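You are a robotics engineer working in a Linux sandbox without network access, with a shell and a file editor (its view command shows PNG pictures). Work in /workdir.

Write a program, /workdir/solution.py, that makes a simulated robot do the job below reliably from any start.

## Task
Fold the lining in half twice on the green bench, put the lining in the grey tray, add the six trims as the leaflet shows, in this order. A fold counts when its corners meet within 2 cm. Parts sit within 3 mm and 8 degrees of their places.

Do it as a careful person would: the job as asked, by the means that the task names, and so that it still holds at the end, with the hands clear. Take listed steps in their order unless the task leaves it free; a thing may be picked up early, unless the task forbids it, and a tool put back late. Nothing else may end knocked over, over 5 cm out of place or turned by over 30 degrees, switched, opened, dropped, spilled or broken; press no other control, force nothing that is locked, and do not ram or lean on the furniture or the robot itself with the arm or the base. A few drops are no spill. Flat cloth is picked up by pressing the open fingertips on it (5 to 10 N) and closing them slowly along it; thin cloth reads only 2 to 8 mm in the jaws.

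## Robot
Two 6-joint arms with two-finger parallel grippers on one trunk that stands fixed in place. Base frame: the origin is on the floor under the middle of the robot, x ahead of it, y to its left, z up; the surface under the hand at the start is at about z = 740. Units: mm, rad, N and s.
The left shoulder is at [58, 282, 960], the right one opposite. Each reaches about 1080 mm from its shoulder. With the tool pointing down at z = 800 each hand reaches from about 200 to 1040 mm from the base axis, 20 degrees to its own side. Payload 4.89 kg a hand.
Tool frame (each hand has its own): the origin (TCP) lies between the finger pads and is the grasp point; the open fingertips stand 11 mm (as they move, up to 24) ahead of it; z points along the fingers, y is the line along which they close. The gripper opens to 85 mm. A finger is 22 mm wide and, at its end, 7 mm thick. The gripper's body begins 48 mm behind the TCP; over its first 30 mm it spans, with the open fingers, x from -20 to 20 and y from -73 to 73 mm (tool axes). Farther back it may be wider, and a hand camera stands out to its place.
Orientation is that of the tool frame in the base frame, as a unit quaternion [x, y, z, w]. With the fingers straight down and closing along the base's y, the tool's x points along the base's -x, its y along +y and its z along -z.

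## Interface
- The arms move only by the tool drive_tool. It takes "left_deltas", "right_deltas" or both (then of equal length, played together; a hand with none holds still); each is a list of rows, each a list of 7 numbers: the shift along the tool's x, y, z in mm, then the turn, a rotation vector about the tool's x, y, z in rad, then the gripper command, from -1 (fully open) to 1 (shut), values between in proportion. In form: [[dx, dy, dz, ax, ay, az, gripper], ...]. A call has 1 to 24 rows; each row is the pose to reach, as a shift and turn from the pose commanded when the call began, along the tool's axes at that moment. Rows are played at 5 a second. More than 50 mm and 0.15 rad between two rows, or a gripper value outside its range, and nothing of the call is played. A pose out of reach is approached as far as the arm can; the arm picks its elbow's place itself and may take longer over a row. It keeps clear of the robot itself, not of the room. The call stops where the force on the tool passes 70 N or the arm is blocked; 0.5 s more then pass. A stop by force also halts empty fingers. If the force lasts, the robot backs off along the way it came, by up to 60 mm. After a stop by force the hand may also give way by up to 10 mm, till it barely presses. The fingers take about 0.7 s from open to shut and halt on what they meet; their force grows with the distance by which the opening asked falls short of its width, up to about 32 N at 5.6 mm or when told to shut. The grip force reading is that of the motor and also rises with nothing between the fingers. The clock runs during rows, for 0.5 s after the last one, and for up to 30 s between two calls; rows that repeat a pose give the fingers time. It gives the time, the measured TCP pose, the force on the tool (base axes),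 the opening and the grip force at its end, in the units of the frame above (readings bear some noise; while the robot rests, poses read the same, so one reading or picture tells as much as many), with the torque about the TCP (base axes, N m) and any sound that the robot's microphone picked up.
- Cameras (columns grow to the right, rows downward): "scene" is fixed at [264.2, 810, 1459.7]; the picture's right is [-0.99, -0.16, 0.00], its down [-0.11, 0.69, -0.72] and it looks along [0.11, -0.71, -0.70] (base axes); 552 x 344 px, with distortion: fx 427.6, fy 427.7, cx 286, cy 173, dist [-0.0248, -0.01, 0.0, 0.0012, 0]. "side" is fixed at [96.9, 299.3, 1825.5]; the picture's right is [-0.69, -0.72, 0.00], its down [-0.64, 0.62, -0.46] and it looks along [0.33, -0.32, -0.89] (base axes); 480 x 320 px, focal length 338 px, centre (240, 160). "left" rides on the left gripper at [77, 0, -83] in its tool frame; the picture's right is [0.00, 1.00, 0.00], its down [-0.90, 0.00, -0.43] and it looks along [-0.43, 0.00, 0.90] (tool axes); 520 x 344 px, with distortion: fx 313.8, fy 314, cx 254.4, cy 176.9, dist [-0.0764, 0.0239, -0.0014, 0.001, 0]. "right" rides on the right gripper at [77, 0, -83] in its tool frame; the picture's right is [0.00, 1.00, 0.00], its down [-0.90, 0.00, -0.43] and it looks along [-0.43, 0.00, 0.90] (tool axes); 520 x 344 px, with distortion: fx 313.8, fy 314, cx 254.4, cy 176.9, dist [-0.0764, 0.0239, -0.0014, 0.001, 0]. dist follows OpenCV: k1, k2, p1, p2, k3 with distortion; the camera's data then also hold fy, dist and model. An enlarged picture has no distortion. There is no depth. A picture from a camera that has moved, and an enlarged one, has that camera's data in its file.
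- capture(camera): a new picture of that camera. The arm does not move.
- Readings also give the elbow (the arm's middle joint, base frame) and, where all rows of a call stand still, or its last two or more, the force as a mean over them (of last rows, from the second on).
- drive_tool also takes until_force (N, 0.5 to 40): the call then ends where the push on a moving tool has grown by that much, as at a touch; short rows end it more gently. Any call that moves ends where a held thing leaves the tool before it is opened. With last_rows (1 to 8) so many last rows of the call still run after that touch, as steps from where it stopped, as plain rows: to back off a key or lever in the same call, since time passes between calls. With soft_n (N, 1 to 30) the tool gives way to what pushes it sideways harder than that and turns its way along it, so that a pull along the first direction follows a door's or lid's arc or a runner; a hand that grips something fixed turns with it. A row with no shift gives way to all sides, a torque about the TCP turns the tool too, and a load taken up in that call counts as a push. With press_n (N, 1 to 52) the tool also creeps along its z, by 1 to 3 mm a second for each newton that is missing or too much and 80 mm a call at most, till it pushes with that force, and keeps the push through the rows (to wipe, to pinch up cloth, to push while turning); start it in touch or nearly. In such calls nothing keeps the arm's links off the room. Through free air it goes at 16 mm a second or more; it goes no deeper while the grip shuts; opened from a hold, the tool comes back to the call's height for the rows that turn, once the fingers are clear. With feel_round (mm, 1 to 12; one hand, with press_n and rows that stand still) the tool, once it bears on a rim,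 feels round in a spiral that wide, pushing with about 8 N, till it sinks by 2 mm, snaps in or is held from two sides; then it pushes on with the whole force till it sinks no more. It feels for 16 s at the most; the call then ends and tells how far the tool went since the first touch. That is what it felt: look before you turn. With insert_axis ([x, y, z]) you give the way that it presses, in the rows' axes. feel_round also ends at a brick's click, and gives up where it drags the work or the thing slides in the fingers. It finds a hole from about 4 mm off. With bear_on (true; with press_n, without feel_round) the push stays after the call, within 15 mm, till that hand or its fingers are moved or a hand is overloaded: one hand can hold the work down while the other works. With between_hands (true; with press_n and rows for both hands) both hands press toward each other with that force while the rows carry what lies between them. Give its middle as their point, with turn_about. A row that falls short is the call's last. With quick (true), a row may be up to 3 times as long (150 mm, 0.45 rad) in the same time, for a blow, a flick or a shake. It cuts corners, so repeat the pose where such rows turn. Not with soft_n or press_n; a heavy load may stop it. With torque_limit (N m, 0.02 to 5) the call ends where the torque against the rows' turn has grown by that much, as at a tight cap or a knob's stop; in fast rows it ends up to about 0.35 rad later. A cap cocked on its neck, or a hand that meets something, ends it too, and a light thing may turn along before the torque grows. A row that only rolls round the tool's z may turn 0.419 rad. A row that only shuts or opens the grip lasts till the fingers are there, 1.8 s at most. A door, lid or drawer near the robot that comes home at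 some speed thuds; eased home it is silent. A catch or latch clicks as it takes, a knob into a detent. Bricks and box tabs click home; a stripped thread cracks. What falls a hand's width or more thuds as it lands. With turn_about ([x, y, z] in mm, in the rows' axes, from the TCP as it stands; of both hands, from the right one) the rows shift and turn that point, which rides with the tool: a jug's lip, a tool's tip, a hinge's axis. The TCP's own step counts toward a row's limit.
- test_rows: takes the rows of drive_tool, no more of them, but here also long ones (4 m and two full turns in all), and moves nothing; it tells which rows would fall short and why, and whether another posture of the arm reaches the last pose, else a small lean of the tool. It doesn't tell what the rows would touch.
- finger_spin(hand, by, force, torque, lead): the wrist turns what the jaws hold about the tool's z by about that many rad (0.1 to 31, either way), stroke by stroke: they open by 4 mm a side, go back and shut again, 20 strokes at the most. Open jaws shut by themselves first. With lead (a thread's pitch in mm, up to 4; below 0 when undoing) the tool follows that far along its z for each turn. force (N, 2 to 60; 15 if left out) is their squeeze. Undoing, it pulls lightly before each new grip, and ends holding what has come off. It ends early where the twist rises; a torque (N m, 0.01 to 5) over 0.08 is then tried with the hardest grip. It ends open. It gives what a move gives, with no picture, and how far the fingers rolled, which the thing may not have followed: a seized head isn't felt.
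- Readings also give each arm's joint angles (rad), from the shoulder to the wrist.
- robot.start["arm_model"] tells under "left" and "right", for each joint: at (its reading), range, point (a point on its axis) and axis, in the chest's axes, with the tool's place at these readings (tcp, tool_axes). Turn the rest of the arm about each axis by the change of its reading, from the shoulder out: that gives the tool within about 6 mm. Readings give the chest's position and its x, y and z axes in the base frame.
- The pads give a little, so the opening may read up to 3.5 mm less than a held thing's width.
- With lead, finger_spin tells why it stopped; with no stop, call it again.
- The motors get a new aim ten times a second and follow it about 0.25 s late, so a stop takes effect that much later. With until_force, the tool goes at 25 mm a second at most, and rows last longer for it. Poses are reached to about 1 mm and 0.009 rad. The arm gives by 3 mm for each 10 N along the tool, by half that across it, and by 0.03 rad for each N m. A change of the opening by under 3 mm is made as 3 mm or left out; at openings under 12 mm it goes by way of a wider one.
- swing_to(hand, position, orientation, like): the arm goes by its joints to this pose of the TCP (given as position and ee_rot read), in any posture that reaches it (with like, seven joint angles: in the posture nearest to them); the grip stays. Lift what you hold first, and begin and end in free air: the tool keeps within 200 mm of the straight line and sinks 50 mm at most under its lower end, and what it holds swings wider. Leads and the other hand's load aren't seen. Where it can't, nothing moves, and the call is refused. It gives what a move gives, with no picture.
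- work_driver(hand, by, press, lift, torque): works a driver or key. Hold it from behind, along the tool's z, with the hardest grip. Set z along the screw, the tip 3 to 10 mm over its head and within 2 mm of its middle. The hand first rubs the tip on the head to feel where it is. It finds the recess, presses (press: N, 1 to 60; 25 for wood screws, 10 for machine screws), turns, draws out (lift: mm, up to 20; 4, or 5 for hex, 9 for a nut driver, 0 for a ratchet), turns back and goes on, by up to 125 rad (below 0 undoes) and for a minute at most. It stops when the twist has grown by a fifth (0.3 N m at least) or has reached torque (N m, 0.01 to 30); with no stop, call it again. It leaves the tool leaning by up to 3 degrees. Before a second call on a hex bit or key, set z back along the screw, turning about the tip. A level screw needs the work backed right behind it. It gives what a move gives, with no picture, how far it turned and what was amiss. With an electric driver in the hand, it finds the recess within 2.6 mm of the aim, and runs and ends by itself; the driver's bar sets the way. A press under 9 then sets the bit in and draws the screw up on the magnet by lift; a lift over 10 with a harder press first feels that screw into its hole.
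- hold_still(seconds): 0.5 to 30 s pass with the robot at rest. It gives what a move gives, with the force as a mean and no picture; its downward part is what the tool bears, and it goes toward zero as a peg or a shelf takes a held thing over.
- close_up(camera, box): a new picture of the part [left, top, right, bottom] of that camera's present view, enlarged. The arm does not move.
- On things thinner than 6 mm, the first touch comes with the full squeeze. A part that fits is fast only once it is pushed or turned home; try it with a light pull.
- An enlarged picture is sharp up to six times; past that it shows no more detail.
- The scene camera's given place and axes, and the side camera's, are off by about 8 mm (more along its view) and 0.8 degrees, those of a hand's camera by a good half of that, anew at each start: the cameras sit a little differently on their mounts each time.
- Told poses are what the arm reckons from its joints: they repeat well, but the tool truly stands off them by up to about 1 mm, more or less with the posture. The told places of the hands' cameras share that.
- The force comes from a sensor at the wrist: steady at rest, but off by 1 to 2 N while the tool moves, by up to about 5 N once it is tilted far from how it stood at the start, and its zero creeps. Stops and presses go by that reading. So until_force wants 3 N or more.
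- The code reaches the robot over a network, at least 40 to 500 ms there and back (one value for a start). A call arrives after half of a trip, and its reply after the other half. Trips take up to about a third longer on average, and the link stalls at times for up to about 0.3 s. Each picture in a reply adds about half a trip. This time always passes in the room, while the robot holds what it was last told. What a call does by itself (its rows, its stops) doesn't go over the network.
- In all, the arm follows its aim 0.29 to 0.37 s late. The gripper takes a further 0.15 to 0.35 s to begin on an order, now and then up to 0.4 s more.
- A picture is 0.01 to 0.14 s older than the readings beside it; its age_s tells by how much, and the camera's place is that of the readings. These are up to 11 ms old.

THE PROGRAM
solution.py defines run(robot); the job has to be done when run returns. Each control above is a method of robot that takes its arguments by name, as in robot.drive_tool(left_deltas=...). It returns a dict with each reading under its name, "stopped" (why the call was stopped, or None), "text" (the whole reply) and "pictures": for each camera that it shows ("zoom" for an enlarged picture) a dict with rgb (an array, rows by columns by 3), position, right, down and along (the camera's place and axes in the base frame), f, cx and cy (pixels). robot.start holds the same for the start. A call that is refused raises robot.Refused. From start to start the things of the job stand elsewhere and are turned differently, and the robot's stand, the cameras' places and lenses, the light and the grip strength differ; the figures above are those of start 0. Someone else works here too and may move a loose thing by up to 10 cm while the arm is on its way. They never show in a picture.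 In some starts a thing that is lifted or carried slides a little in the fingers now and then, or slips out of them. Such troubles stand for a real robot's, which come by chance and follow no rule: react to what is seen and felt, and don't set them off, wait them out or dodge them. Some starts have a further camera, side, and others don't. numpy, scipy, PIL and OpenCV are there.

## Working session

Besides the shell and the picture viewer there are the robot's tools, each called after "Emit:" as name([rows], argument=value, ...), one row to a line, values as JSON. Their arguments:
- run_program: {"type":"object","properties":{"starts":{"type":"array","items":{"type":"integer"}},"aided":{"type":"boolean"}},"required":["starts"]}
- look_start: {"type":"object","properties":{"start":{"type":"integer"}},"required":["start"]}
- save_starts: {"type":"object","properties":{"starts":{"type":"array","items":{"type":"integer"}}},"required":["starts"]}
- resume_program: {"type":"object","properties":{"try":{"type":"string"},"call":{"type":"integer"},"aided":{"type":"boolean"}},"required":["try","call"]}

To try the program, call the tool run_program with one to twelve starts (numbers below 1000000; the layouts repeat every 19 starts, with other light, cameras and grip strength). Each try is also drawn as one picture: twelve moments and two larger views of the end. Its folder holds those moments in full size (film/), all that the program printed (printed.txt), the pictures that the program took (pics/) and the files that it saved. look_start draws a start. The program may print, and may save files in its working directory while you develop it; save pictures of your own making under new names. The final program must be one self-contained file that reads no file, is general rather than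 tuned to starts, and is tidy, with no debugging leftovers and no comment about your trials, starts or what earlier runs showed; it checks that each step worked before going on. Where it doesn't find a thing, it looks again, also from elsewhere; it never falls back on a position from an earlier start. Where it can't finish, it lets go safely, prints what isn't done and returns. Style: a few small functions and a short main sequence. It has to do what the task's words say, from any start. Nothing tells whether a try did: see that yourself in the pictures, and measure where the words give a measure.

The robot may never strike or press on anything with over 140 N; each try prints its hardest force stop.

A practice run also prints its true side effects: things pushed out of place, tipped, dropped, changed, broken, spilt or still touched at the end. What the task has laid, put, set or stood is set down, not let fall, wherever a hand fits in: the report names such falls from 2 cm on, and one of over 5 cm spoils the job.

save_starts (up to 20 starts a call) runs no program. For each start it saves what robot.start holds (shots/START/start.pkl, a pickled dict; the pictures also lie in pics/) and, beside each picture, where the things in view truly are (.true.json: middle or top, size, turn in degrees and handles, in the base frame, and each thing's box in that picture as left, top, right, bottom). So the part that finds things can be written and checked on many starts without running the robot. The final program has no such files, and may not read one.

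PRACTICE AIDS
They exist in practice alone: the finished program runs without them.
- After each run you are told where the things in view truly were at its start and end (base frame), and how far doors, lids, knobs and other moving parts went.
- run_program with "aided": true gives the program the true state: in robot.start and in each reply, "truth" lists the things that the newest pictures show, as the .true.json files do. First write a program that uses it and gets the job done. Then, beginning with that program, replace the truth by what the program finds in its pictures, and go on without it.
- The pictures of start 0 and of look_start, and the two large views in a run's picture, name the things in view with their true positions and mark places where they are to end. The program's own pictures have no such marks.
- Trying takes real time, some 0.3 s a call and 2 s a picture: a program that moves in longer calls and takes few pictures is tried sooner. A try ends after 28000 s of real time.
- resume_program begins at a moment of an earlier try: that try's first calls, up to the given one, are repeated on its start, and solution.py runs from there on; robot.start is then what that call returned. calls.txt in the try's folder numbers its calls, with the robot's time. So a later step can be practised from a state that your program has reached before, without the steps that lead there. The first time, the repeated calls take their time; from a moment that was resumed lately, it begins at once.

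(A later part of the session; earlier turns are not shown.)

```bash
cd /workdir; wc -l dev/*.py; cat dev/p1_core.py
```

```text
   86 dev/dbg.py
   30 dev/e40.py
  300 dev/p1_core.py
  104 dev/p2_clothsee.py
   79 dev/p3_survey.py
  157 dev/p4_spread.py
  143 dev/p5_fold.py
    2 dev/sub.py
   56 dev/t_cal.py
   47 dev/t_cal2.py
   17 dev/t_corn.py
   12 dev/t_tray0.py
 1033 total
"""Spreads the lining, folds it twice, lays it in the tray and adds the six trims.

Lengths are in mm, in the base frame. Everything is found with the two hand cameras.
"""
import re

import cv2
import numpy as np
from scipy import ndimage
from scipy.optimize import least_squares
from scipy.spatial.transform import Rotation

HANDS = ('left', 'right')
SHOULDER = {'left': np.array([60., 420.]), 'right': np.array([60., -420.])}
REACH = 880.            # from a shoulder's axis, with the tool pointing down
BENCH = 740.
TRAVEL = 1080.          # tool height that clears everything on the bench
OPEN = 85.
FINGERS = 24.           # the shut fingertips stand this far ahead of the TCP
X, Y, Z = np.eye(3)
CAMERA_AT = np.array([77., 0., -83.])
CAMERA_AXIS = np.array([-0.4305, 0., 0.9026])
CAMERA_TILT = 25.5


class Failed(Exception):
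    """A step could not be done."""


# ---------------------------------------------------------------- geometry

def unit(v):
    return np.asarray(v, float) / np.linalg.norm(v)


def at(xy, z):
    return np.array([xy[0], xy[1], z], float)


def heading(v):
    return np.degrees(np.arctan2(v[1], v[0]))


def bearing(degrees):
    return np.array([np.cos(np.radians(degrees)), np.sin(np.radians(degrees))])


def leftward(v):
    return np.array([-v[1], v[0]])


def half_turn(degrees, around=0.):
    """The angle, give or take half turns, that lies nearest to `around`."""
    return (degrees - around + 90) % 180 - 90 + around


def tool(yaw=0., lean=0.):
    """Tool axes: fingers down, leaning away from the camera's side by `lean`, turned by `yaw`."""
    return Rotation.from_euler('yz', [180 - lean, yaw], degrees=True).as_matrix()


def turn(axis, degrees):
    return Rotation.from_rotvec(unit(axis) * np.radians(degrees)).as_matrix()


def blend(axes, other, share):
    return axes @ Rotation.from_rotvec(Rotation.from_matrix(axes.T @ other).as_rotvec() * share).as_matrix()


def by_tips(tips, axes):
    """The pose that puts the shut fingertips at `tips`."""
    return tips - axes[:, 2] * FINGERS, axes


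def wrist(hand, place, axes):
    """Where the wrist and the forearm's end stand for a pose of the tool, and the heading of the arm."""
    side = 1 if hand == 'right' else -1
    centre = place - 242 * axes[:, 2]
    out = centre[:2] - SHOULDER[hand]
    course = heading(out) - side * np.degrees(np.arcsin(min(134 / np.linalg.norm(out), 1)))
    inward = side * at(leftward(bearing(course)), 0)
    return centre, centre + 100 * side * unit(np.cross(inward, axes[:, 2])) - 127 * inward, course


def off_body(hand, tips, axes):
    """The pose at `tips`, leaning outward as far as it takes to keep the wrist off the robot."""
    for lean in range(45):
        place, leaning = by_tips(tips, turn(Y, lean) @ axes)
        if np.linalg.norm(wrist(hand, place, leaning)[0][:2] - SHOULDER[hand]) > np.interp(place[2], [850, 1090], [290, 180]):
            break
    return place, leaning


def meeting(places, rays):
    """The point nearest to all the rays, and by how much they miss it."""
    across = np.eye(3) - np.asarray(rays)[:, :, None] * np.asarray(rays)[:, None]
    point = np.linalg.solve(across.sum(0), np.einsum('nij,nj->i', across, places))
    return point, np.linalg.norm(np.einsum('nij,nj->ni', across, point - places), axis=1).max()


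# ---------------------------------------------------------------- cameras

class View:
    """A picture with its camera; `fix` corrects the camera's place on its mount."""

    def __init__(self, picture, fix=np.zeros(6)):
        told = np.array([picture['right'], picture['down'], picture['along']]).T
        self.picture, self.rgb = picture, picture['rgb']
        self.place = picture['position'] + told @ fix[:3]
        self.axes = told @ Rotation.from_rotvec(fix[3:]).as_matrix()
        self.lens = np.array([[picture['f'], 0, picture['cx']],
                              [0, picture.get('fy', picture['f']), picture['cy']], [0, 0, 1]])
        self.dist = np.array(picture.get('dist', np.zeros(5)), float)

    def rays(self, pixels):
        flat = cv2.undistortPoints(np.reshape(pixels, (-1, 1, 2)).astype(float), self.lens, self.dist)[:, 0]
        rays = np.c_[flat, np.ones(len(flat))] @ self.axes.T
        return rays / np.linalg.norm(rays, axis=1, keepdims=True)

    def points(self, pixels, z):
        rays = self.rays(pixels)
        return self.place + rays * (z - self.place[2]) / rays[:, 2:]

    def pixels(self, points):
        seen = (np.asarray(points, float) - self.place) @ self.axes
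        depth = np.maximum(seen[..., 2], 1.)
        x, y = seen[..., 0] / depth, seen[..., 1] / depth
        k1, k2, p1, p2, k3 = self.dist
        r2 = np.minimum(x * x + y * y, 2.)
        gain = 1 + r2 * (k1 + r2 * (k2 + r2 * k3))
        bent = np.stack([x * gain + 2 * p1 * x * y + p2 * (r2 + 2 * x * x),
                         y * gain + 2 * p2 * x * y + p1 * (r2 + 2 * y * y)], -1)
        return bent * np.diag(self.lens)[:2] + self.lens[:2, 2]

    def plan(self, origin, size, z, cell=1.):
        """The picture laid on the level z: rows run along x and columns along y from `origin`."""
        x, y = np.meshgrid(*(o + np.arange(0, s, cell) for o, s in zip(origin, size)), indexing='ij')
        uv = self.pixels(np.stack([x, y, np.full_like(x, z)], -1)).astype(np.float32)
        return cv2.remap(self.rgb, uv[..., 0], uv[..., 1], cv2.INTER_CUBIC)


def feature_tracks(pictures):
    """Rows of (track, picture, column, row) for the features that three pictures or more share."""
    beside_fingers = np.full(pictures[0]['rgb'].shape[:2], 255, np.uint8)
    beside_fingers[215:, :165] = beside_fingers[215:, 345:] = 0
    sift = cv2.SIFT_create(contrastThreshold=0.02, enable_precise_upscale=True)
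    found = [sift.detectAndCompute(cv2.cvtColor(p['rgb'], cv2.COLOR_RGB2GRAY), beside_fingers) for p in pictures]
    tracks = {}
    for i, (spots, marks) in enumerate(found):
        for j, (other_spots, other_marks) in enumerate(found):
            if i != j and min(len(spots), len(other_spots)) > 2:
                for best, second in cv2.BFMatcher().knnMatch(marks, other_marks, 2):
                    if best.distance < 0.75 * second.distance:
                        track = tracks.setdefault((i, best.queryIdx), [(i, *spots[best.queryIdx].pt)])
                        track.append((j, *other_spots[best.trainIdx].pt))
    return np.array([(n, *sight) for n, track in enumerate(tracks.values()) if len(track) > 2 for sight in track])


def mount_error(pictures):
    """The shift and turn of a hand camera that make the rays to shared features meet."""
    scale = np.array([5, 5, 5, .01, .01, .01])

    def misses(x, sights):
        track = sights[:, 0].astype(int)
        rays, places = np.zeros((2, len(sights), 3))
        for j in np.unique(sights[:, 1]).astype(int):
            view, mine = View(pictures[j], x * scale), sights[:, 1] == j
            rays[mine], places[mine] = view.rays(sights[mine, 2:]), view.place
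        across = np.eye(3) - rays[:, :, None] * rays[:, None]
        a, b = np.zeros((track.max() + 1, 3, 3)) + 1e-9 * np.eye(3), np.zeros((track.max() + 1, 3, 1))
        np.add.at(a, track, across)
        np.add.at(b, track, across @ places[:, :, None])
        towards = np.linalg.solve(a, b)[track, :, 0] - places
        return pictures[0]['f'] * np.cross(rays, towards / np.linalg.norm(towards, axis=1, keepdims=True))

    sights, x = feature_tracks(pictures), np.zeros(6)
    for gate in (12, 3, 1.2):
        if len(sights) < 100:
            return None
        kept = sights[~np.isin(sights[:, 0], sights[np.linalg.norm(misses(x, sights), axis=1) > gate, 0])]
        if len(kept) < 100:
            return None
        x = least_squares(lambda v: np.r_[misses(v, kept).ravel(), v], x, loss='soft_l1', f_scale=gate / 4).x
    return x * scale


# ---------------------------------------------------------------- motion

class Rig:
    """The robot, moved by poses in the base frame."""

    def __init__(self, robot):
        self.robot, self.state = robot, robot.start
        self.opening = {hand: OPEN for hand in HANDS}
        self.fix = {hand: np.zeros(6) for hand in HANDS}

    def place(self, hand):
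        return np.array(self.state[hand + '_position'], float)

    def axes(self, hand):
        return Rotation.from_quat(self.state[hand + '_ee_rot']).as_matrix()

    def tips(self, hand):
        return self.place(hand) + self.axes(hand)[:, 2] * FINGERS

    def gap(self, hand):
        return self.state[hand + '_finger_gap']

    def force(self, hand):
        return np.array(self.state[hand + '_wrist_force'], float)

    def drive(self, rows, **options):
        """Plays rows of (shift, turn, opening) for each hand; tells the row that ended the call early, if any."""
        deltas = {hand + '_deltas': [[*map(float, row[:6]), float(np.clip(1 - 2 * row[6] / OPEN, -1, 1))] for row in r]
                  for hand, r in rows.items()}
        self.state = self.robot.drive_tool(**deltas, **options)
        stop = self.state['stopped'] or ''
        short = np.array(re.findall(r'row (\d+):.*?short by ([\d.]+) mm and ([\d.]+) rad', self.state['text']), float)
        ends = [int(row) for row in re.findall(r'in row (\d+)', stop)] + [int(row) for row, _, _ in short]
        last = min(ends) - 1 if ends else None
        self.opening.update({hand: r[-1 if last is None else min(last, len(r) - 1)][6] for hand, r in rows.items()})
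        if any(mm > 8 or rad > 0.08 for _, mm, rad in short):
            raise Failed('an arm could not get where it had to')
        if stop and not self.touched() and 'left the tool' not in stop:
            raise Failed('a hand met something')
        return last

    def touched(self):
        return 'as much as was asked' in (self.state['stopped'] or '')

    def press(self, rows, force):
        """Plays rows without turns while the tools press, going on where the cloth shifts in the fingers."""
        rows = {hand: np.array(r, float) for hand, r in rows.items()}
        while len(next(iter(rows.values()))):
            last = self.drive(rows, press_n=force)
            if last is None:
                break
            rows = {hand: r[last + 1:] - np.r_[r[min(last, len(r) - 1), :6], 0] for hand, r in rows.items()}

    def plot(self, paths, step):
        """Poses at most `step` apart through each hand's goals, starting where it stands."""
        poses = {hand: [(self.place(hand), self.axes(hand))] for hand in paths}
        for goals in zip(*paths.values()):
            legs = {hand: (*poses[hand][-1], place, poses[hand][-1][1] if axes is None else axes)
                    for hand, (place, axes) in zip(paths, goals)}
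            count = 1 + int(max(max(np.linalg.norm(end - start) / step, Rotation.from_matrix(old.T @ new).magnitude() / 0.14)
                                for start, old, end, new in legs.values()))
            for hand, (start, old, end, new) in legs.items():
                poses[hand] += [(start + (end - start) * k, blend(old, new, k)) for k in np.arange(1, count + 1) / count]
        return poses

    def move(self, paths, step=48., **options):
        """Moves each hand through its list of (place, axes), in time with the other; tells if a touch ended it."""
        poses = self.plot(paths, step)
        count = len(next(iter(poses.values()))) - 1
        for first in range(0, count, 24):
            rows = {}
            for hand, track in poses.items():
                origin, frame = track[first]
                rows[hand] = [[*frame.T @ (place - origin), *Rotation.from_matrix(frame.T @ axes).as_rotvec(),
                               self.opening[hand]] for place, axes in track[first + 1:first + 25]]
            last = self.drive(rows, **options)
            if self.touched():
                return True
            if last is not None:
                rest = min(first + last + 2, count + (not self.state['stopped']))
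                return self.move({hand: track[rest:] for hand, track in poses.items()}, step, **options)
        return False

    def go(self, hand, place, axes=None, **options):
        return self.move({hand: [(place, axes)]}, **options)

    def shift(self, hands, by, **options):
        return self.move({hand: [(self.place(hand) + by, None)] for hand in hands}, **options)

    def rise(self, hands, z):
        low = [hand for hand in hands if self.place(hand)[2] < z - 3]
        if low:
            self.move({hand: [(at(self.place(hand), z), None)] for hand in low})

    def grip(self, hands, *openings):
        while openings:
            last = self.drive({hand: [[0] * 6 + [opening] for opening in openings] for hand in hands})
            openings = () if last is None else openings[last + 1:]

    def wait(self, seconds=0.5):
        self.state = self.robot.hold_still(seconds=seconds)

    def look(self, hand, box=None):
        if box is None:
            return View(self.robot.capture(camera=hand)['pictures'][hand], self.fix[hand])
        return View(self.robot.close_up(camera=hand, box=box)['pictures']['zoom'], self.fix[hand])

    def look_at(self, hand, target, distance, yaw=0., slant=0.):
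        """A picture of `target` from that far; the camera's axis is `slant` off the vertical."""
        axes = tool(yaw, slant - CAMERA_TILT)
        self.opening[hand] = OPEN
        self.go(hand, target - axes @ (CAMERA_AXIS * distance + CAMERA_AT), axes)
        self.wait()
        return self.look(hand)
```

```bash
cd /workdir; cat dev/p2_clothsee.py dev/p3_survey.py
```

```text
# ---------------------------------------------------------------- seeing the lining

SIDE = 310.             # of the square lining
MAP_ORIGIN, MAP_SIZE = np.array([100., -950.]), np.array([800., 1400.])


def hsv(rgb, blur=1.):
    return np.moveaxis(cv2.cvtColor(cv2.GaussianBlur(rgb, (0, 0), blur), cv2.COLOR_RGB2HSV).astype(float), -1, 0)


def largest(mask):
    labels, count = ndimage.label(mask)
    return labels == 1 + np.argmax(np.bincount(labels.ravel())[1:]) if count else mask


def is_lining(rgb):
    """The patch that holds the most deep yellow, with its paler sheen."""
    hue, saturation, value = hsv(rgb)
    yellow = ndimage.binary_opening((hue > 16.5) & (hue < 36) & (saturation > 85) & (value > 35), iterations=2)
    labels, _ = ndimage.label(yellow)
    deep = np.bincount(labels[yellow & (saturation > 155) & (hue > 18.5)], minlength=1)
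    return (labels == np.argmax(deep)) & (deep.max() > 200)


def warmth(rgb):
    return (rgb[..., 0] - rgb[..., 2]) / (rgb[..., 0] + rgb[..., 2] + 5)


def is_bench(rgb):
    hue, saturation, value = hsv(rgb)
    return (hue > 45) & (hue < 100) & (saturation > 35) & (value > 15)


class Lining:
    """The lining's outline and corners, from a picture taken above it."""

    def __init__(self, view, z=BENCH + 2):
        self.view, self.plan = view, view.plan(MAP_ORIGIN, MAP_SIZE, z)
        core = is_lining(self.plan)
        self.area, self.whole = 0., False
        if core.sum() < 4000:
            return
        soft = cv2.GaussianBlur(self.plan.astype(np.float32), (0, 0), 1.)
        near = ndimage.distance_transform_edt(~core)
        rim = 0.4 * np.median(soft[core], 0) + 0.6 * np.median(soft[(near > 5) & (near < 12)], 0)
        self.mask = ndimage.binary_fill_holes(largest((warmth(soft) > warmth(rim)) & (near < 15)))
        outline = max(cv2.findContours(self.mask.astype(np.uint8), cv2.RETR_EXTERNAL, cv2.CHAIN_APPROX_NONE)[0], key=len)
        outline = ndimage.gaussian_filter1d(outline[:, 0, ::-1] + MAP_ORIGIN, 1.5, axis=0, mode='wrap')
        run = np.r_[0, np.cumsum(np.linalg.norm(np.diff(outline, axis=0), axis=1))]
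        self.outline = np.stack([np.interp(np.arange(run[-1]), run, c) for c in outline.T], -1)
        self.area = float(self.mask.sum())
        self.centre = np.array(ndimage.center_of_mass(self.mask)) + MAP_ORIGIN
        self.shade = np.log(soft[..., :2].sum(-1) + 1)
        self.whole = np.mean(self.plan[(near > 4) & (near < 8)].max(1) == 0) < 0.002
        middle, _, angle = cv2.minAreaRect(self.outline.astype(np.float32))
        self.middle, self.ahead = np.array(middle), bearing((angle + 45) % 90 - 45)
        self.across = leftward(self.ahead)
        self.size = np.ptp(self.outline @ np.c_[self.ahead, self.across], axis=0)
        self.fill = self.area / self.size.prod()

    def edge(self, start, way):
        """Where the outline is crossed on going from `start` along `way`."""
        along, aside = (self.outline - start) @ way, (self.outline - start) @ leftward(way)
        crossing = np.argsort(np.abs(aside) + 1e3 * (along < 0))[:16]
        return start + way * np.median(along[crossing])

    def corners(self):
        """The outline's tips, the likeliest true corner first."""
        ahead, behind = (np.roll(self.outline, k, 0) - self.outline for k in (-16, 16))
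        angle = np.degrees(np.arctan2(ahead[:, 0] * behind[:, 1] - ahead[:, 1] * behind[:, 0],
                                      np.sum(ahead * behind, 1))) % 360
        tips = np.flatnonzero((angle == ndimage.minimum_filter1d(angle, 31, mode='wrap')) & (angle < 140))
        return sorted((Corner(self, i) for i in tips), key=lambda corner: corner.doubt)


class Corner:
    """A tip of the outline: its place, its two edges, and how unlike a flat corner it is."""

    def __init__(self, lining, index):
        outline, self.index = lining.outline, index
        arms = [outline[(index + way * np.arange(5, 45)) % len(outline)] for way in (1, -1)]
        self.edges = [unit(arm[15:25].mean(0) - arm[:10].mean(0)) for arm in arms]
        self.place = outline[index]
        self.angle = np.degrees(np.arccos(np.clip(self.edges[0] @ self.edges[1], -1, 1)))
        normals = [np.array([-edge[1], edge[0]]) for edge in self.edges]
        self.bend = max(np.abs((arm - arm[:25].mean(0)) @ n).max() for arm, n in zip(arms, normals))
        self.blunt = max(abs((self.place - arm[:25].mean(0)) @ n) for arm, n in zip(arms, normals))
        u, v = np.meshgrid(np.arange(6, 40, 2.), np.arange(6, 40, 2.))
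        inside = self.place + u.reshape(-1, 1) * self.edges[0] + v.reshape(-1, 1) * self.edges[1]
        self.uneven = np.std(ndimage.map_coordinates(lining.shade, (inside - MAP_ORIGIN).T, order=1, mode='nearest'))
        self.doubt = np.linalg.norm([(self.angle - 88) / 15, self.bend / 5, self.blunt / 3, self.uneven / 0.04])


def pointed_corner(view, guess, edges):
    """The ray to a corner that stands out in the air near `guess`, with its edges running along `edges`."""
    spots = np.argwhere(is_lining(view.rgb))[:, ::-1]
    near, *along = view.pixels([guess, *(guess + 30 * edge for edge in edges)])
    spots = spots[np.linalg.norm(spots - near, axis=1) < 60 * view.lens[0, 0] / np.linalg.norm(guess - view.place)]
    if len(spots) < 50:
        raise Failed('the corner of the lining was not seen')
    out = spots @ -unit(sum(unit(end - near) for end in along))
    return view.rays(spots[out > out.max() - 2].mean(0))[0]


# ---------------------------------------------------------------- the survey

PARK = {'left': np.array([450., 380., TRAVEL]), 'right': np.array([450., -420., TRAVEL])}
SURVEY = [([480, -60, BENCH], 540, 0, 0), ([630, -40, 800], 450, 0, 10), ([600, 40, 800], 420, 60, 30),
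          ([630, -40, 800], 380, 0, 45), ([600, -100, 800], 420, -60, 30), ([520, 80, 780], 430, 0, 25)]


def park(rig, *hands):
    """Straight up, then out of the way."""
    rig.move({hand: [(at(rig.place(hand), max(rig.place(hand)[2], TRAVEL - 100)), None), (PARK[hand], tool())]
              for hand in hands})


class Bench:
    """Where the bench is bare (or under the lining), and the site on it for folding."""

    def __init__(self, views):
        plans = [view.plan(MAP_ORIGIN, MAP_SIZE, BENCH, 4.) for view in views]
        bare = np.any([ndimage.binary_opening(is_bench(plan) | is_lining(plan)) for plan in plans], 0)
        bare = ndimage.binary_fill_holes(largest(ndimage.binary_closing(bare, iterations=2)))
        self.clearance = 4 * ndimage.distance_transform_edt(bare)
        self.wall = MAP_ORIGIN[1] + 4 * np.median(np.argmax(bare[80:130], 1))
        for depth in range(360, 300, -8):
            fits = np.argwhere(ndimage.minimum_filter(bare, (depth // 4, 109), mode='constant')) * 4 + MAP_ORIGIN
            fits = fits[(fits[:, 1] > -480) & (fits[:, 1] < 0)]
            if len(fits):
                self.site = fits[fits[:, 1] > fits[:, 1].max() - 10].mean(0)
                return
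        raise Failed('there is no room on the bench to spread the lining')

    def room(self, xy):
        return ndimage.map_coordinates(self.clearance, (np.reshape(xy, (-1, 2)) - MAP_ORIGIN).T / 4, order=1)

    def reached(self, hand, xy):
        """Whether the hand can stand upright on the bench there, clear of the robot and the wall."""
        out = xy - SHOULDER[hand]
        return 285 < np.linalg.norm(out) < REACH and abs(leftward(unit(out)) @ xy) > 215 and \
            wrist(hand, at(xy, BENCH), tool())[1][1] > self.wall + 85


def survey(rig):
    """Finds how each hand's camera really sits, from its pictures of the leaflet and the tray."""
    park(rig, *HANDS)
    views = []
    for hand in HANDS:
        pictures = []
        for shift in (0, -80, 80):
            pictures += [rig.look_at(hand, np.add(target, [0, shift, 0]), *how).picture for target, *how in SURVEY]
            fix = mount_error(pictures)
            if fix is not None:
                break
        else:
            raise Failed(f'the {hand} camera could not be calibrated')
        rig.fix[hand] = fix
        views += [View(picture, fix) for picture in pictures]
        if hand == 'right':
            views += [rig.look_at(hand, at([x, -500], BENCH), 540) for x in (620, 470)]
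        else:
            park(rig, hand)
    return Bench(views)


def find_lining(rig, guess):
    """Looks from above until the whole lining is in the middle of the picture."""
    rig.rise(HANDS, TRAVEL - 100)
    if rig.place('left')[1] < 250:
        park(rig, 'left')
    elsewhere = [np.array(xy, float) for xy in ([450, -450], [450, -100], [600, -550], [450, 100])]
    for _ in range(8):
        spot = np.clip(guess + [70, 0], [440, -560], [700, 60])
        lining = Lining(rig.look_at('right', at(spot, BENCH), 520))
        if lining.area and lining.whole and np.linalg.norm(lining.centre - guess) < 70:
            return lining
        if not lining.area and not elsewhere:
            break
        guess = lining.centre if lining.area else elsewhere.pop(0)
    raise Failed('the lining was not found')
```

```bash
cd /workdir; cat dev/p4_spread.py dev/p5_fold.py dev/e40.py dev/dbg.py
```

```text
# ---------------------------------------------------------------- spreading the lining

SIGN = {'left': 1, 'right': -1}
HEM, INSET = 36., 13.   # a corner is held this far from its two edges


class Pinch:
    """Cloth to gather at `held` by closing along `way`; with `still`, the finger on that side stays put."""

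    def __init__(self, held, way, near_yaw, still=False):
        self.held, self.slide = held, way * still
        self.yaw = half_turn(heading(way) - 90, near_yaw)

    def pose(self, xy, height):
        return by_tips(at(xy, BENCH + height), tool(self.yaw))


def corner_pinch(hand, corner, along):
    """A pinch across that edge of a corner which runs best `along`, and the direction of this edge."""
    edge, other = sorted(corner.edges, key=lambda e: -e @ along)
    held = corner.place + other * HEM + unit(edge - (edge @ other) * other) * INSET
    course = wrist(hand, at(held, BENCH), tool())[2]
    return Pinch(held, other, np.clip(-90 * SIGN[hand], course - 75, course + 75), still=True), edge


def holding(rig, hands):
    if min(rig.gap(hand) for hand in hands) < 0.8:
        raise Failed('the lining is not in the fingers')


def pinch(rig, pinches, opening=42.):
    """Presses the open fingertips on the cloth and closes them slowly along it."""
    rig.opening.update(dict.fromkeys(pinches, opening))
    rig.move({hand: [p.pose(p.held - p.slide * opening / 2, height) for height in (220, 6)] for hand, p in pinches.items()})
    rig.press({hand: [[0] * 6 + [opening]] * 5 for hand in pinches}, 7)
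    openings = [*np.linspace(opening, 0, int(opening / 4) + 2), 0, 0, 0]
    rig.press({hand: [[*tool(p.yaw).T @ at(p.slide, 0) * (opening - before) / 2, 0, 0, 0, now]
                      for before, now in zip(openings, openings[1:])] for hand, p in pinches.items()}, 7)
    rig.grip(pinches, 0, 0)
    holding(rig, pinches)


def let_go(rig, hands):
    rig.grip(hands, *np.linspace(8, 80, 5), 80, 80)
    rig.shift(hands, 80 * Z, step=25)


def put_down(rig):
    """Lowers whatever cloth the hands still hold, and lets go of it."""
    shut = [hand for hand in HANDS if rig.opening[hand] < 15]
    held = [hand for hand in shut if rig.gap(hand) > 0.8]
    if held:
        drop = min(rig.tips(hand)[2] for hand in held) - BENCH - 15
        if drop > 60:
            rig.shift(held, -Z * (drop - 60), step=30)
        if drop > 0:
            rig.shift(held, -Z * min(drop, 60), until_force=5)
    if shut:
        rig.grip(shut, 10, 20, 30, 30, 30)
    rig.shift(HANDS, 60 * Z, step=25)


def drag(rig, corner, goal):
    """Draws a corner along the bench."""
    grip, _ = corner_pinch('right', corner, min(corner.edges, key=lambda e: abs(e @ (goal - corner.place))))
    pinch(rig, {'right': grip})
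    end = grip.held + goal - corner.place
    rig.move({'right': [grip.pose(grip.held, 20), grip.pose(end, 20), grip.pose(end, 10)]}, step=25)
    let_go(rig, ['right'])


def lay_out(rig, site, left, right):
    """Takes two corners, lets the lining hang taut between them and lays it on the site.

    It is laid away from the robot if the two prove to be the ends of one edge, and else towards the robot,
    which leaves the two free corners where both hands reach them.
    """
    pinches, axes = {}, {}
    for hand, corner, other in (('left', left, right), ('right', right, left)):
        pinches[hand], edge = corner_pinch(hand, corner, other.place - corner.place)
        axes[hand] = tool(half_turn(90, pinches[hand].yaw + (-90 * SIGN[hand] - heading(edge) + 180) % 360 - 180))
    pinch(rig, pinches)

    def poses(hand, width, *way):
        return [off_body(hand, at(site + [x, SIGN[hand] * width / 2], BENCH + height), axes[hand]) for x, height in way]

    high = SIDE - HEM + 25
    width = min(np.linalg.norm(pinches['left'].held - pinches['right'].held), SIDE - 70)
    rig.move({hand: [p.pose(p.held, 135), *poses(hand, width, (-40, high))] for hand, p in pinches.items()}, step=30)
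    holding(rig, HANDS)
    rig.move({hand: poses(hand, SIDE + 70, (-40, high)) for hand in HANDS}, step=5, until_force=3)
    holding(rig, HANDS)
    width = np.linalg.norm(rig.tips('left') - rig.tips('right')) - 4
    way, first, last = (1, -175, 115) if abs(width - (SIDE - 2 * INSET)) < 12 else (-1, 160, -130)
    rig.move({hand: poses(hand, width, (first, high)) for hand in HANDS}, step=20)
    rig.wait(1.5)
    rig.move({hand: poses(hand, width, (first + 10 * way, high - 25), (last - 60 * way, 30), (last, 10))
              for hand in HANDS}, step=15)
    let_go(rig, HANDS)
    return way > 0


def far_edges(lining, corners):
    """Pairs (cost, left, right) of corners that seem to end an edge on the lining's far side, the best first."""
    pairs = []
    for left in corners:
        for right in corners:
            across = left.place - right.place
            length, askew = np.linalg.norm(across), abs(heading(across) - 90)
            run = min((left.index - right.index) % len(lining.outline), (right.index - left.index) % len(lining.outline))
            if 200 < length < SIDE + 35 and run < SIDE + 75 and askew < 100 and \
                    (lining.centre - right.place) @ leftward(across) > 0:
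                pairs.append((left.doubt + right.doubt + abs(length - SIDE) / 40 + askew / 60, left, right))
    return sorted(pairs, key=lambda pair: pair[0])


def outward(bench, lining, corner):
    """How much it is worth to draw a corner away from the heap, and the place to draw it to."""
    away = heading(unit(-sum(corner.edges)) + unit(corner.place - lining.centre))
    best = 0, corner.place
    for swerve in range(-70, 71, 10):
        for length in range(60, 210, 20):
            way = corner.place + np.outer(np.arange(40, length + 1, 20), bearing(away + swerve))
            if bench.room(way).min() < 50 or not bench.reached('right', way[-1]):
                break
            worth = length * np.cos(np.radians(swerve)) / (corner.doubt + 1) ** 2
            if worth > best[0] and bench.room(way[-1])[0] > 75:
                best = worth, way[-1]
    return best


def open_up(rig, bench, lining):
    """Does the one thing that brings the lining nearest to lying flat; tells if it was laid out for folding."""
    corners = [corner for corner in lining.corners() if bench.room(corner.place)[0] > 12]
    within = {hand: [c for c in corners if bench.reached(hand, c.place + 20 * sum(c.edges))] for hand in HANDS}
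    pairs = [pair for pair in far_edges(lining, corners) if pair[0] < 8.5]
    for cost, left, right in pairs:
        if cost < pairs[0][0] + 2 and left in within['left'] and right in within['right'] and \
                abs(heading(left.place - right.place) - 90) < 60:
            return lay_out(rig, bench.site, left, right)
    for cost, left, right in pairs:
        goal = np.array([np.clip(right.place[0], *bench.site[0] + [30, 100]), bench.site[1] + 110])
        if left in within['right'] and np.linalg.norm(goal - left.place) > 50 and \
                unit(goal - left.place) @ unit(left.place - lining.centre) > 0:
            return drag(rig, left, goal)
    options = [(*outward(bench, lining, corner), corner) for corner in within['right']]
    if not options:
        raise Failed('no corner of the lining is within reach')
    worth, goal, corner = max(options, key=lambda option: option[0])
    return drag(rig, corner, goal if worth else bench.site + [100, -150])


def is_flat(lining):
    return np.abs(lining.size - SIDE - 5).max() < 17 and lining.fill > 0.94 and abs(heading(lining.ahead)) < 12 and \
        sum(corner.doubt < 2.5 and (corner.place - lining.middle) @ lining.ahead < 0 for corner in lining.corners()) == 2


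# ---------------------------------------------------------------- folding the lining

V = dict(lift=(55, -60, 140), swing=35, tilt=60, azimuth=-100, ll=6, over=13, slack=9, a1=30, h3=12, regrip=44)


def first_fold(rig, bench, lining):
    """Lifts the lining by the ends of its middle line and drapes it towards the robot; tells where the crease ends."""
    sides = {hand: lining.edge(lining.middle, SIGN[hand] * lining.across) for hand in HANDS}
    half = np.linalg.norm(sides['left'] - sides['right']) / 2
    pinches = {}
    for hand, side in sides.items():
        near = lining.edge(side - SIGN[hand] * lining.across * 25, -lining.ahead)
        pinches[hand] = Pinch(near + lining.ahead * half + SIGN[hand] * lining.across * (25 - INSET), lining.ahead, -60 * SIGN[hand])
    pinch(rig, pinches)
    crease = np.array([max(370, bench.site[0] - 115), bench.site[1]])

    def poses(hand, *way):
        return [off_body(hand, at(crease + [x, SIGN[hand] * (half - INSET)], BENCH + height),
                         turn(Y, -trail * (hand == 'right')) @ tool(-90 * SIGN[hand])) for x, height, trail in way]

    rig.move({hand: [p.pose(p.held, 155), *poses(hand, (180, 155, 0))] for hand, p in pinches.items()}, step=15)
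    rig.wait(1.5)
    holding(rig, HANDS)
    rig.move({hand: poses(hand, (171, 130, 2), (45, 30, 10), (0, 8, 10)) for hand in HANDS}, step=15)
    end = rig.tips('left')[:2]
    rig.grip(HANDS, 8, 14, 24, 24, 24)
    rig.move({hand: [(rig.place(hand) - rig.axes(hand)[:, 2] * 45, None)] for hand in HANDS}, step=8)
    return end


def is_strip(lining):
    return abs(lining.size[0] - SIDE / 2) < 20 and abs(lining.size[1] - SIDE - 5) < 20 and lining.fill > 0.85


def raise_end(rig, end):
    """The right hand takes the standing crease at its left end and lifts it, so that the two corners stand out."""
    rig.opening['right'] = V['regrip']
    rig.move({'right': [by_tips(at(end, BENCH + height), tool(90)) for height in (150, 30)]})
    rig.go('right', *by_tips(at(end, BENCH + 5), tool(90)), step=8)
    rig.grip(['right'], *np.linspace(V['regrip'], 0, 8)[1:], 0, 0, 0)
    holding(rig, ['right'])
    rig.move({'right': [by_tips(at(end, BENCH) + np.multiply(V['lift'], [k * k, k * k, k]),
                                turn(Y, -20 * k) @ turn(X, V['swing'] * k) @ tool(90)) for k in (1 / 3, 2 / 3, 1)]}, step=10)
    holding(rig, ['right'])


def take_corners(rig):
    """The left hand takes both layers beside the raised corners; tells how far from the corners it holds them."""
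    top = rig.tips('right') - INSET * rig.axes('right')[:, 0]
    corner = top + 135 * rig.axes('right')[:, 2]
    pointing = at(bearing(V['azimuth']) * np.sin(np.radians(V['tilt'])), -np.cos(np.radians(V['tilt'])))

    def grasp(back):
        down = unit(corner - top)
        up = -unit(down - pointing * (down @ pointing))
        return by_tips(corner - 30 * down + pointing * (20 - back), np.c_[up, np.cross(pointing, up), pointing])

    rig.opening['left'] = 60
    rig.go('left', corner + [0, 150, 190], tool(45, -25))
    places, rays = [], []
    for aside in (-90, 90):
        rig.go('left', corner + [aside, 75, 125], tool(90, -42))
        rig.wait()
        view = rig.look('left')
        places.append(view.place)
        rays.append(pointed_corner(view, corner, [unit(top - corner), unit([0, -1, -0.3])]))
    note('guess', corner)
    corner, miss = meeting(places, rays)
    if miss > 6 or abs(np.linalg.norm(corner - top) - 135) > 25:
        raise Failed('the corners of the lining were not found')
    note('corner', corner, miss, top, wrist('left', *grasp(0)))
    rig.go('left', *grasp(45), step=30)
    rig.go('left', *grasp(0), step=8)
    rig.grip(['left'], *np.linspace(60, 0, 10)[1:], 0, 0, 0)
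    holding(rig, HANDS)
    note('held', rig)
    return np.abs((corner - rig.tips('left')) @ rig.axes('left'))[[0, 2]]


def second_fold(rig, bench, strip, inset):
    """Draws the strip towards the tray by its held end, and lays this end on the other."""
    width = np.linalg.norm(rig.tips('left') - rig.tips('right')) - 3

    def tips(xy, height, over, trail, ahead=X[:2], slack=0):
        """Both hands' fingertips and axes; `over` is how far the end has been turned over, in degrees."""
        square = turn(Z, heading(ahead))
        return {'left': (at(xy, BENCH + height), square @ turn(Y, V['ll']) @ turn(X, trail) @ tool()),
                'right': (at(xy - ahead * (width - slack), BENCH + height + 2),
                          square @ turn(Y, np.interp(over, [135, 170], [-22, -15])) @ tool(90 - over))}

    def carry(*stages):
        rig.move({hand: [by_tips(*stage[hand]) for stage in stages] for hand in HANDS}, step=12)
        holding(rig, HANDS)

    x = strip.edge(strip.middle, strip.ahead)[0] - inset[0]
    tail = np.array([x + inset[0], np.clip(-200, *bench.site[1] + [-40, 25])])
    start = {hand: (rig.tips(hand), rig.axes(hand)) for hand in HANDS}
    level = tips(np.array([x, start['right'][0][1] + 20]), 115, 55, -30)
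    stages = []
    for k in np.linspace(0.2, 1, 5):
        mixed = {hand: start[hand][0] * (1 - k) + level[hand][0] * k for hand in HANDS}
        mixed['left'] = mixed['right'] + unit(mixed['left'] - mixed['right']) * width
        stages.append({hand: (mixed[hand], blend(start[hand][1], level[hand][1], k)) for hand in HANDS})
    carry(*stages, tips(np.array([x, tail[1] + 170]), 150, 70, -15), tips(np.array([x, tail[1] + 150]), 185, 85, -2))
    rig.wait(1)
    seen = Lining(rig.look('left'))
    corner = min(seen.corners(), key=lambda c: np.linalg.norm(c.place - tail)) if seen.area else None
    if corner is None or np.linalg.norm(corner.place - tail) > 45:
        raise Failed('the other end of the lining was not seen')
    ahead = max((unit(corner.place - seen.outline[(corner.index + k) % len(seen.outline)]) for k in (-90, 90)), key=lambda v: v[0])
    back = leftward(ahead)
    goal = corner.place - ahead * inset[0] + back * (inset[1] + V['over'])
    note('tail', corner.place, heading(ahead), width, inset)
    trail = next(t for t in range(V['a1'], -1, -3) if t < 3 or np.linalg.norm(
        wrist('left', *by_tips(*tips(goal, 12, 180, t, ahead)['left']))[0][:2] - SHOULDER['left']) < REACH)
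    carry(tips(goal + back * 130, 140, 100, 5, ahead), tips(goal + back * 65, 100, 135, trail / 2, ahead, V['slack'] / 2),
          tips(goal + back * 12, 42, 170, trail, ahead, V['slack']), tips(goal, V['h3'], 180, trail, ahead, V['slack']))
    note('down', rig)
    rig.grip(HANDS, 8, 14, 20, 20, 20)
    aside = {'left': -8 * at(back, 0), 'right': -5 * at(ahead, 0)}
    rig.move({hand: [(rig.place(hand) + (aside[hand] - 22 * rig.axes(hand)[:, 2]) * k, None) for k in (1, 2)]
              for hand in HANDS}, step=6)
    rig.shift(HANDS, 120 * Z)
    return corner.place + (back - ahead) * SIDE / 4


def is_packet(lining):
    return np.abs(lining.size - SIDE / 2 - 5).max() < 16 and lining.fill > 0.88


def put_in_tray(rig, packet, home, back):
    """Draws the packet by its spine over the tray's wall, to lie at `home` with the spine towards `back`."""
    spine = packet.edge(packet.middle, packet.across)
    grip = Pinch(spine - packet.across * 15, packet.ahead, -90)
    pinch(rig, {'left': grip}, 30.)
    end, axes = home + back * (packet.size[1] / 2 - 15), tool(heading(back) - 180)
    way = [(grip.held + packet.across * 5, 25), (grip.held + packet.across * 25, 45)]
    rig.move({'left': [grip.pose(*spot) for spot in way] +
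              [by_tips(at(end - back * short, BENCH + height), axes) for short, height in ((150, 45), (40, 40), (0, 14))]}, step=12)
    holding(rig, ['left'])
    let_go(rig, ['left'])
TABLE = [{}, dict(swing=28, lift=(50, -55, 130)), dict(ll=0, a1=40)]
trace('find_lining', 'drag', 'lay_out', 'first_fold', 'raise_end', 'take_corners', 'second_fold', 'put_in_tray', 'survey', 'put_down', state=('pinch',))
def run(robot):
    V.update(variant(TABLE, 'e40'))
    rig = Rig(robot); bench = survey(rig); keep(rig, bench); log('site', bench.site, 'wall', bench.wall)
    tray = [t for t in truth('grey tray') if 'top' in t] or [t for t in truth('grey tray', robot.start) if 'top' in t]
    guess, ready = np.array([400., -500.]), False
    for attempt in range(7):
        try:
            lining = find_lining(rig, guess); guess = lining.centre
            if ready and is_flat(lining) and np.linalg.norm(lining.middle - bench.site) < 35: break
            ready = False
            ready = open_up(rig, bench, lining)
            if ready is not None: guess = bench.site
        except Failed as e:
            log('FAILED', e, st(rig)); put_down(rig)
    else: return log('RESULT not spread')
    log('RESULT spread after', attempt)
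    try:
        end = first_fold(rig, bench, lining)
        strip = find_lining(rig, end + [60, -140]); tlog('RESULT strip ' + str(is_strip(strip)))
        if not is_strip(strip): return
        raise_end(rig, end)
        middle = second_fold(rig, bench, strip, take_corners(rig))
        packet = find_lining(rig, middle); rig.look('right', [180, 90, 340, 200]); park(rig, 'right'); rel('RESULT packet ' + _short(packet).split('[\'')[0])
        home = np.array(tray[0]['top'][:2])
        put_in_tray(rig, packet, home, Y[:2])
        packet = Lining(rig.look_at('left', at(home + [50, 0], BENCH), 350), 750); rel('RESULT tray ' + _short(packet).split('[\'')[0])
    except Failed as e:
        log('RESULT FAILED', e, st(rig)); rig.look('left'); rig.look('right'); put_down(rig)


import pickle, time, functools, os
np.set_printoptions(precision=1, suppress=True, linewidth=200)
_log = open('log.txt', 'a'); _t0 = time.time(); _n = [0]; _calls = [0]; _rig = [None]
def log(*a): print(*a, file=_log, flush=True)
def truth(name, state=None):
    return [t for t in (state or _last[0]).get('truth') or [] if t['name'] == name]
_last = [{}]
def st(rig, hands=HANDS):
    return ' '.join(f"{h[0]}{rig.place(h)} F{rig.force(h)} g{rig.gap(h)}/{rig.state[h + '_grip_force']}" for h in hands)
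class _Robot:
    def __init__(s, r): s._r = r; s.start = _last[0] = r.start; s.Refused = r.Refused
    def __getattr__(s, k):
        def f(**kw):
            _calls[0] += 1
            r = getattr(s._r, k)(**kw)
            if r.get('truth'): _last[0] = r
            if k in ('capture', 'close_up'):
                _n[0] += 1
                cam = kw['camera']
                pickle.dump({'r': r, 'fix': _rig[0].fix.get(cam) if _rig[0] else None, 'hand': cam}, open(f's{_n[0]:03d}_{cam[0]}.pkl', 'wb'))
                cv2.imwrite(f's{_n[0]:03d}_{cam[0]}.png', next(iter(r['pictures'].values()))['rgb'][:, :, ::-1])
            elif k != 'test_rows':
                extra = [l for l in r['text'].split('\n') if not any(w in l for w in ('_position', '_ee_rot', '_force', '_torque', '_gap', 'joint', 'elbow', 'chest', 'clock', 'mean force', 'stops so far', 'hardest press'))]
                extra = [l[:260] for l in extra + [l for l in r['text'].split('\n') if 'short' in l or 'reach' in l or 'other arm' in l] if 'stopped in' not in l]
                if r.get('stopped') or extra: log(f"    !call {_calls[0]} {k} {[(a, b) for a, b in kw.items() if 'deltas' not in a]} stopped={str(r.get('stopped'))[:75]} {extra}")
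            return r
        return f
_init = Rig.__init__
def _rinit(s, robot):
    _init(s, _Robot(robot)); _rig[0] = s
Rig.__init__ = _rinit
def _short(a):
    if isinstance(a, (Rig, Bench)): return ''
    if isinstance(a, Corner): return f'C{a.place} d{a.doubt:.1f}'
    if isinstance(a, Lining):
        t = truth('lining')
        return f"L area {a.area / 9.6e4:.2f} c{a.centre} size{a.size} fill {a.fill:.3f} rot {heading(a.ahead):.0f} {[_short(c) for c in a.corners()[:4]]}" + (f" TRUE {[[int(x) for x in c] for c in t[0]['own_corners']]} open {t[0]['lies_open']}" if t else '')
    if isinstance(a, dict): return str({k: _short(v) for k, v in a.items()})
    if isinstance(a, (tuple, list)): return '(' + ' '.join(_short(v) for v in a) + ')'
    if isinstance(a, np.ndarray) and a.size > 6: return ''
    if isinstance(a, float): return f'{a:.1f}'
    if hasattr(a, '__dict__'): return type(a).__name__ + str({k: _short(v) for k, v in a.__dict__.items() if isinstance(v, (float, int, str, np.ndarray)) and np.size(v) < 7})
    return str(a)
def trace(*names, state=()):
    for name in names + tuple(state):
        def wrap(f, name=name):
            def g(*a, **k):
                c = _calls[0]
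                try: r = f(*a, **k)
                except Failed as e: log(f'{name} FAILED {e}'); raise
                rig = _rig[0]
                log(f"[{c}-{_calls[0]} s{_n[0]} t{rig.state['clock']:.0f} r{time.time() - _t0:.0f}] {name} {' '.join(_short(x) for x in a)} {_short(k) if k else ''} -> {_short(r) if r is not None else ''}", st(rig) if name in state else '')
                return r
            return g
        if name in globals(): globals()[name] = wrap(globals()[name])
def keep(rig, bench, **more):
    pickle.dump(dict(fix=rig.fix, bench=bench.__dict__, **more), open('keep.pkl', 'wb'))
def restore(rig, run):
    import glob
    k = pickle.load(open(glob.glob(f'/workdir/runs/{run}/keep.pkl')[0], 'rb'))
    rig.fix = k['fix']; b = Bench.__new__(Bench); b.__dict__.update(k['bench'])
    for h in HANDS: rig.opening[h] = 0. if rig.state[h + '_grip_force'] > 8 else rig.gap(h)
    return b
def variant(table, name):
    import fcntl
    with open(f'/workdir/tmp/count_{name}', 'a+') as f:
        fcntl.flock(f, fcntl.LOCK_EX); f.seek(0); n = len(f.read()); f.write('x')
    v = table[n % len(table)]; log('VARIANT', n, v); return v
def tcorners():
    return np.array(truth('lining')[0]['own_corners'])
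def tlog(tag):
    t = truth('lining')[0]; c = tcorners()
    log(tag, [[int(x) for x in p] for p in c], 'sides', [int(np.linalg.norm(c[i] - c[i - 1])) for i in range(4)], 'open', t['lies_open'], 'top', t['top_z'], {k: v for k, v in t.items() if k not in ('name', 'centre', 'corners', 'top_z', 'own_corners', 'lies_open', 'box')})

def spread():
    c = tcorners(); return int(max(np.linalg.norm(a - b) for a in c for b in c))
def rel(tag):
    c = tcorners(); log('REL', tag, [[int(x) for x in p] for p in c - c.mean(0)], 'at', c.mean(0).astype(int), 'spread', spread(), 'top', truth('lining')[0]['top_z'])
def note(tag, *a):
    rig = _rig[0]
    if tag in ('held', 'down'):
        rig.look('left'); c = tcorners(); k = np.argsort(np.linalg.norm(c - rig.tips('left'), axis=1))
        log('  NOTE', tag, [(c[i] - rig.tips('left')) @ rig.axes('left') for i in k[:2]], st(rig))
    else: log('  NOTE', tag, *a, 'TRUE', [[int(x) for x in p] for p in tcorners()] if truth('lining') else '')
```

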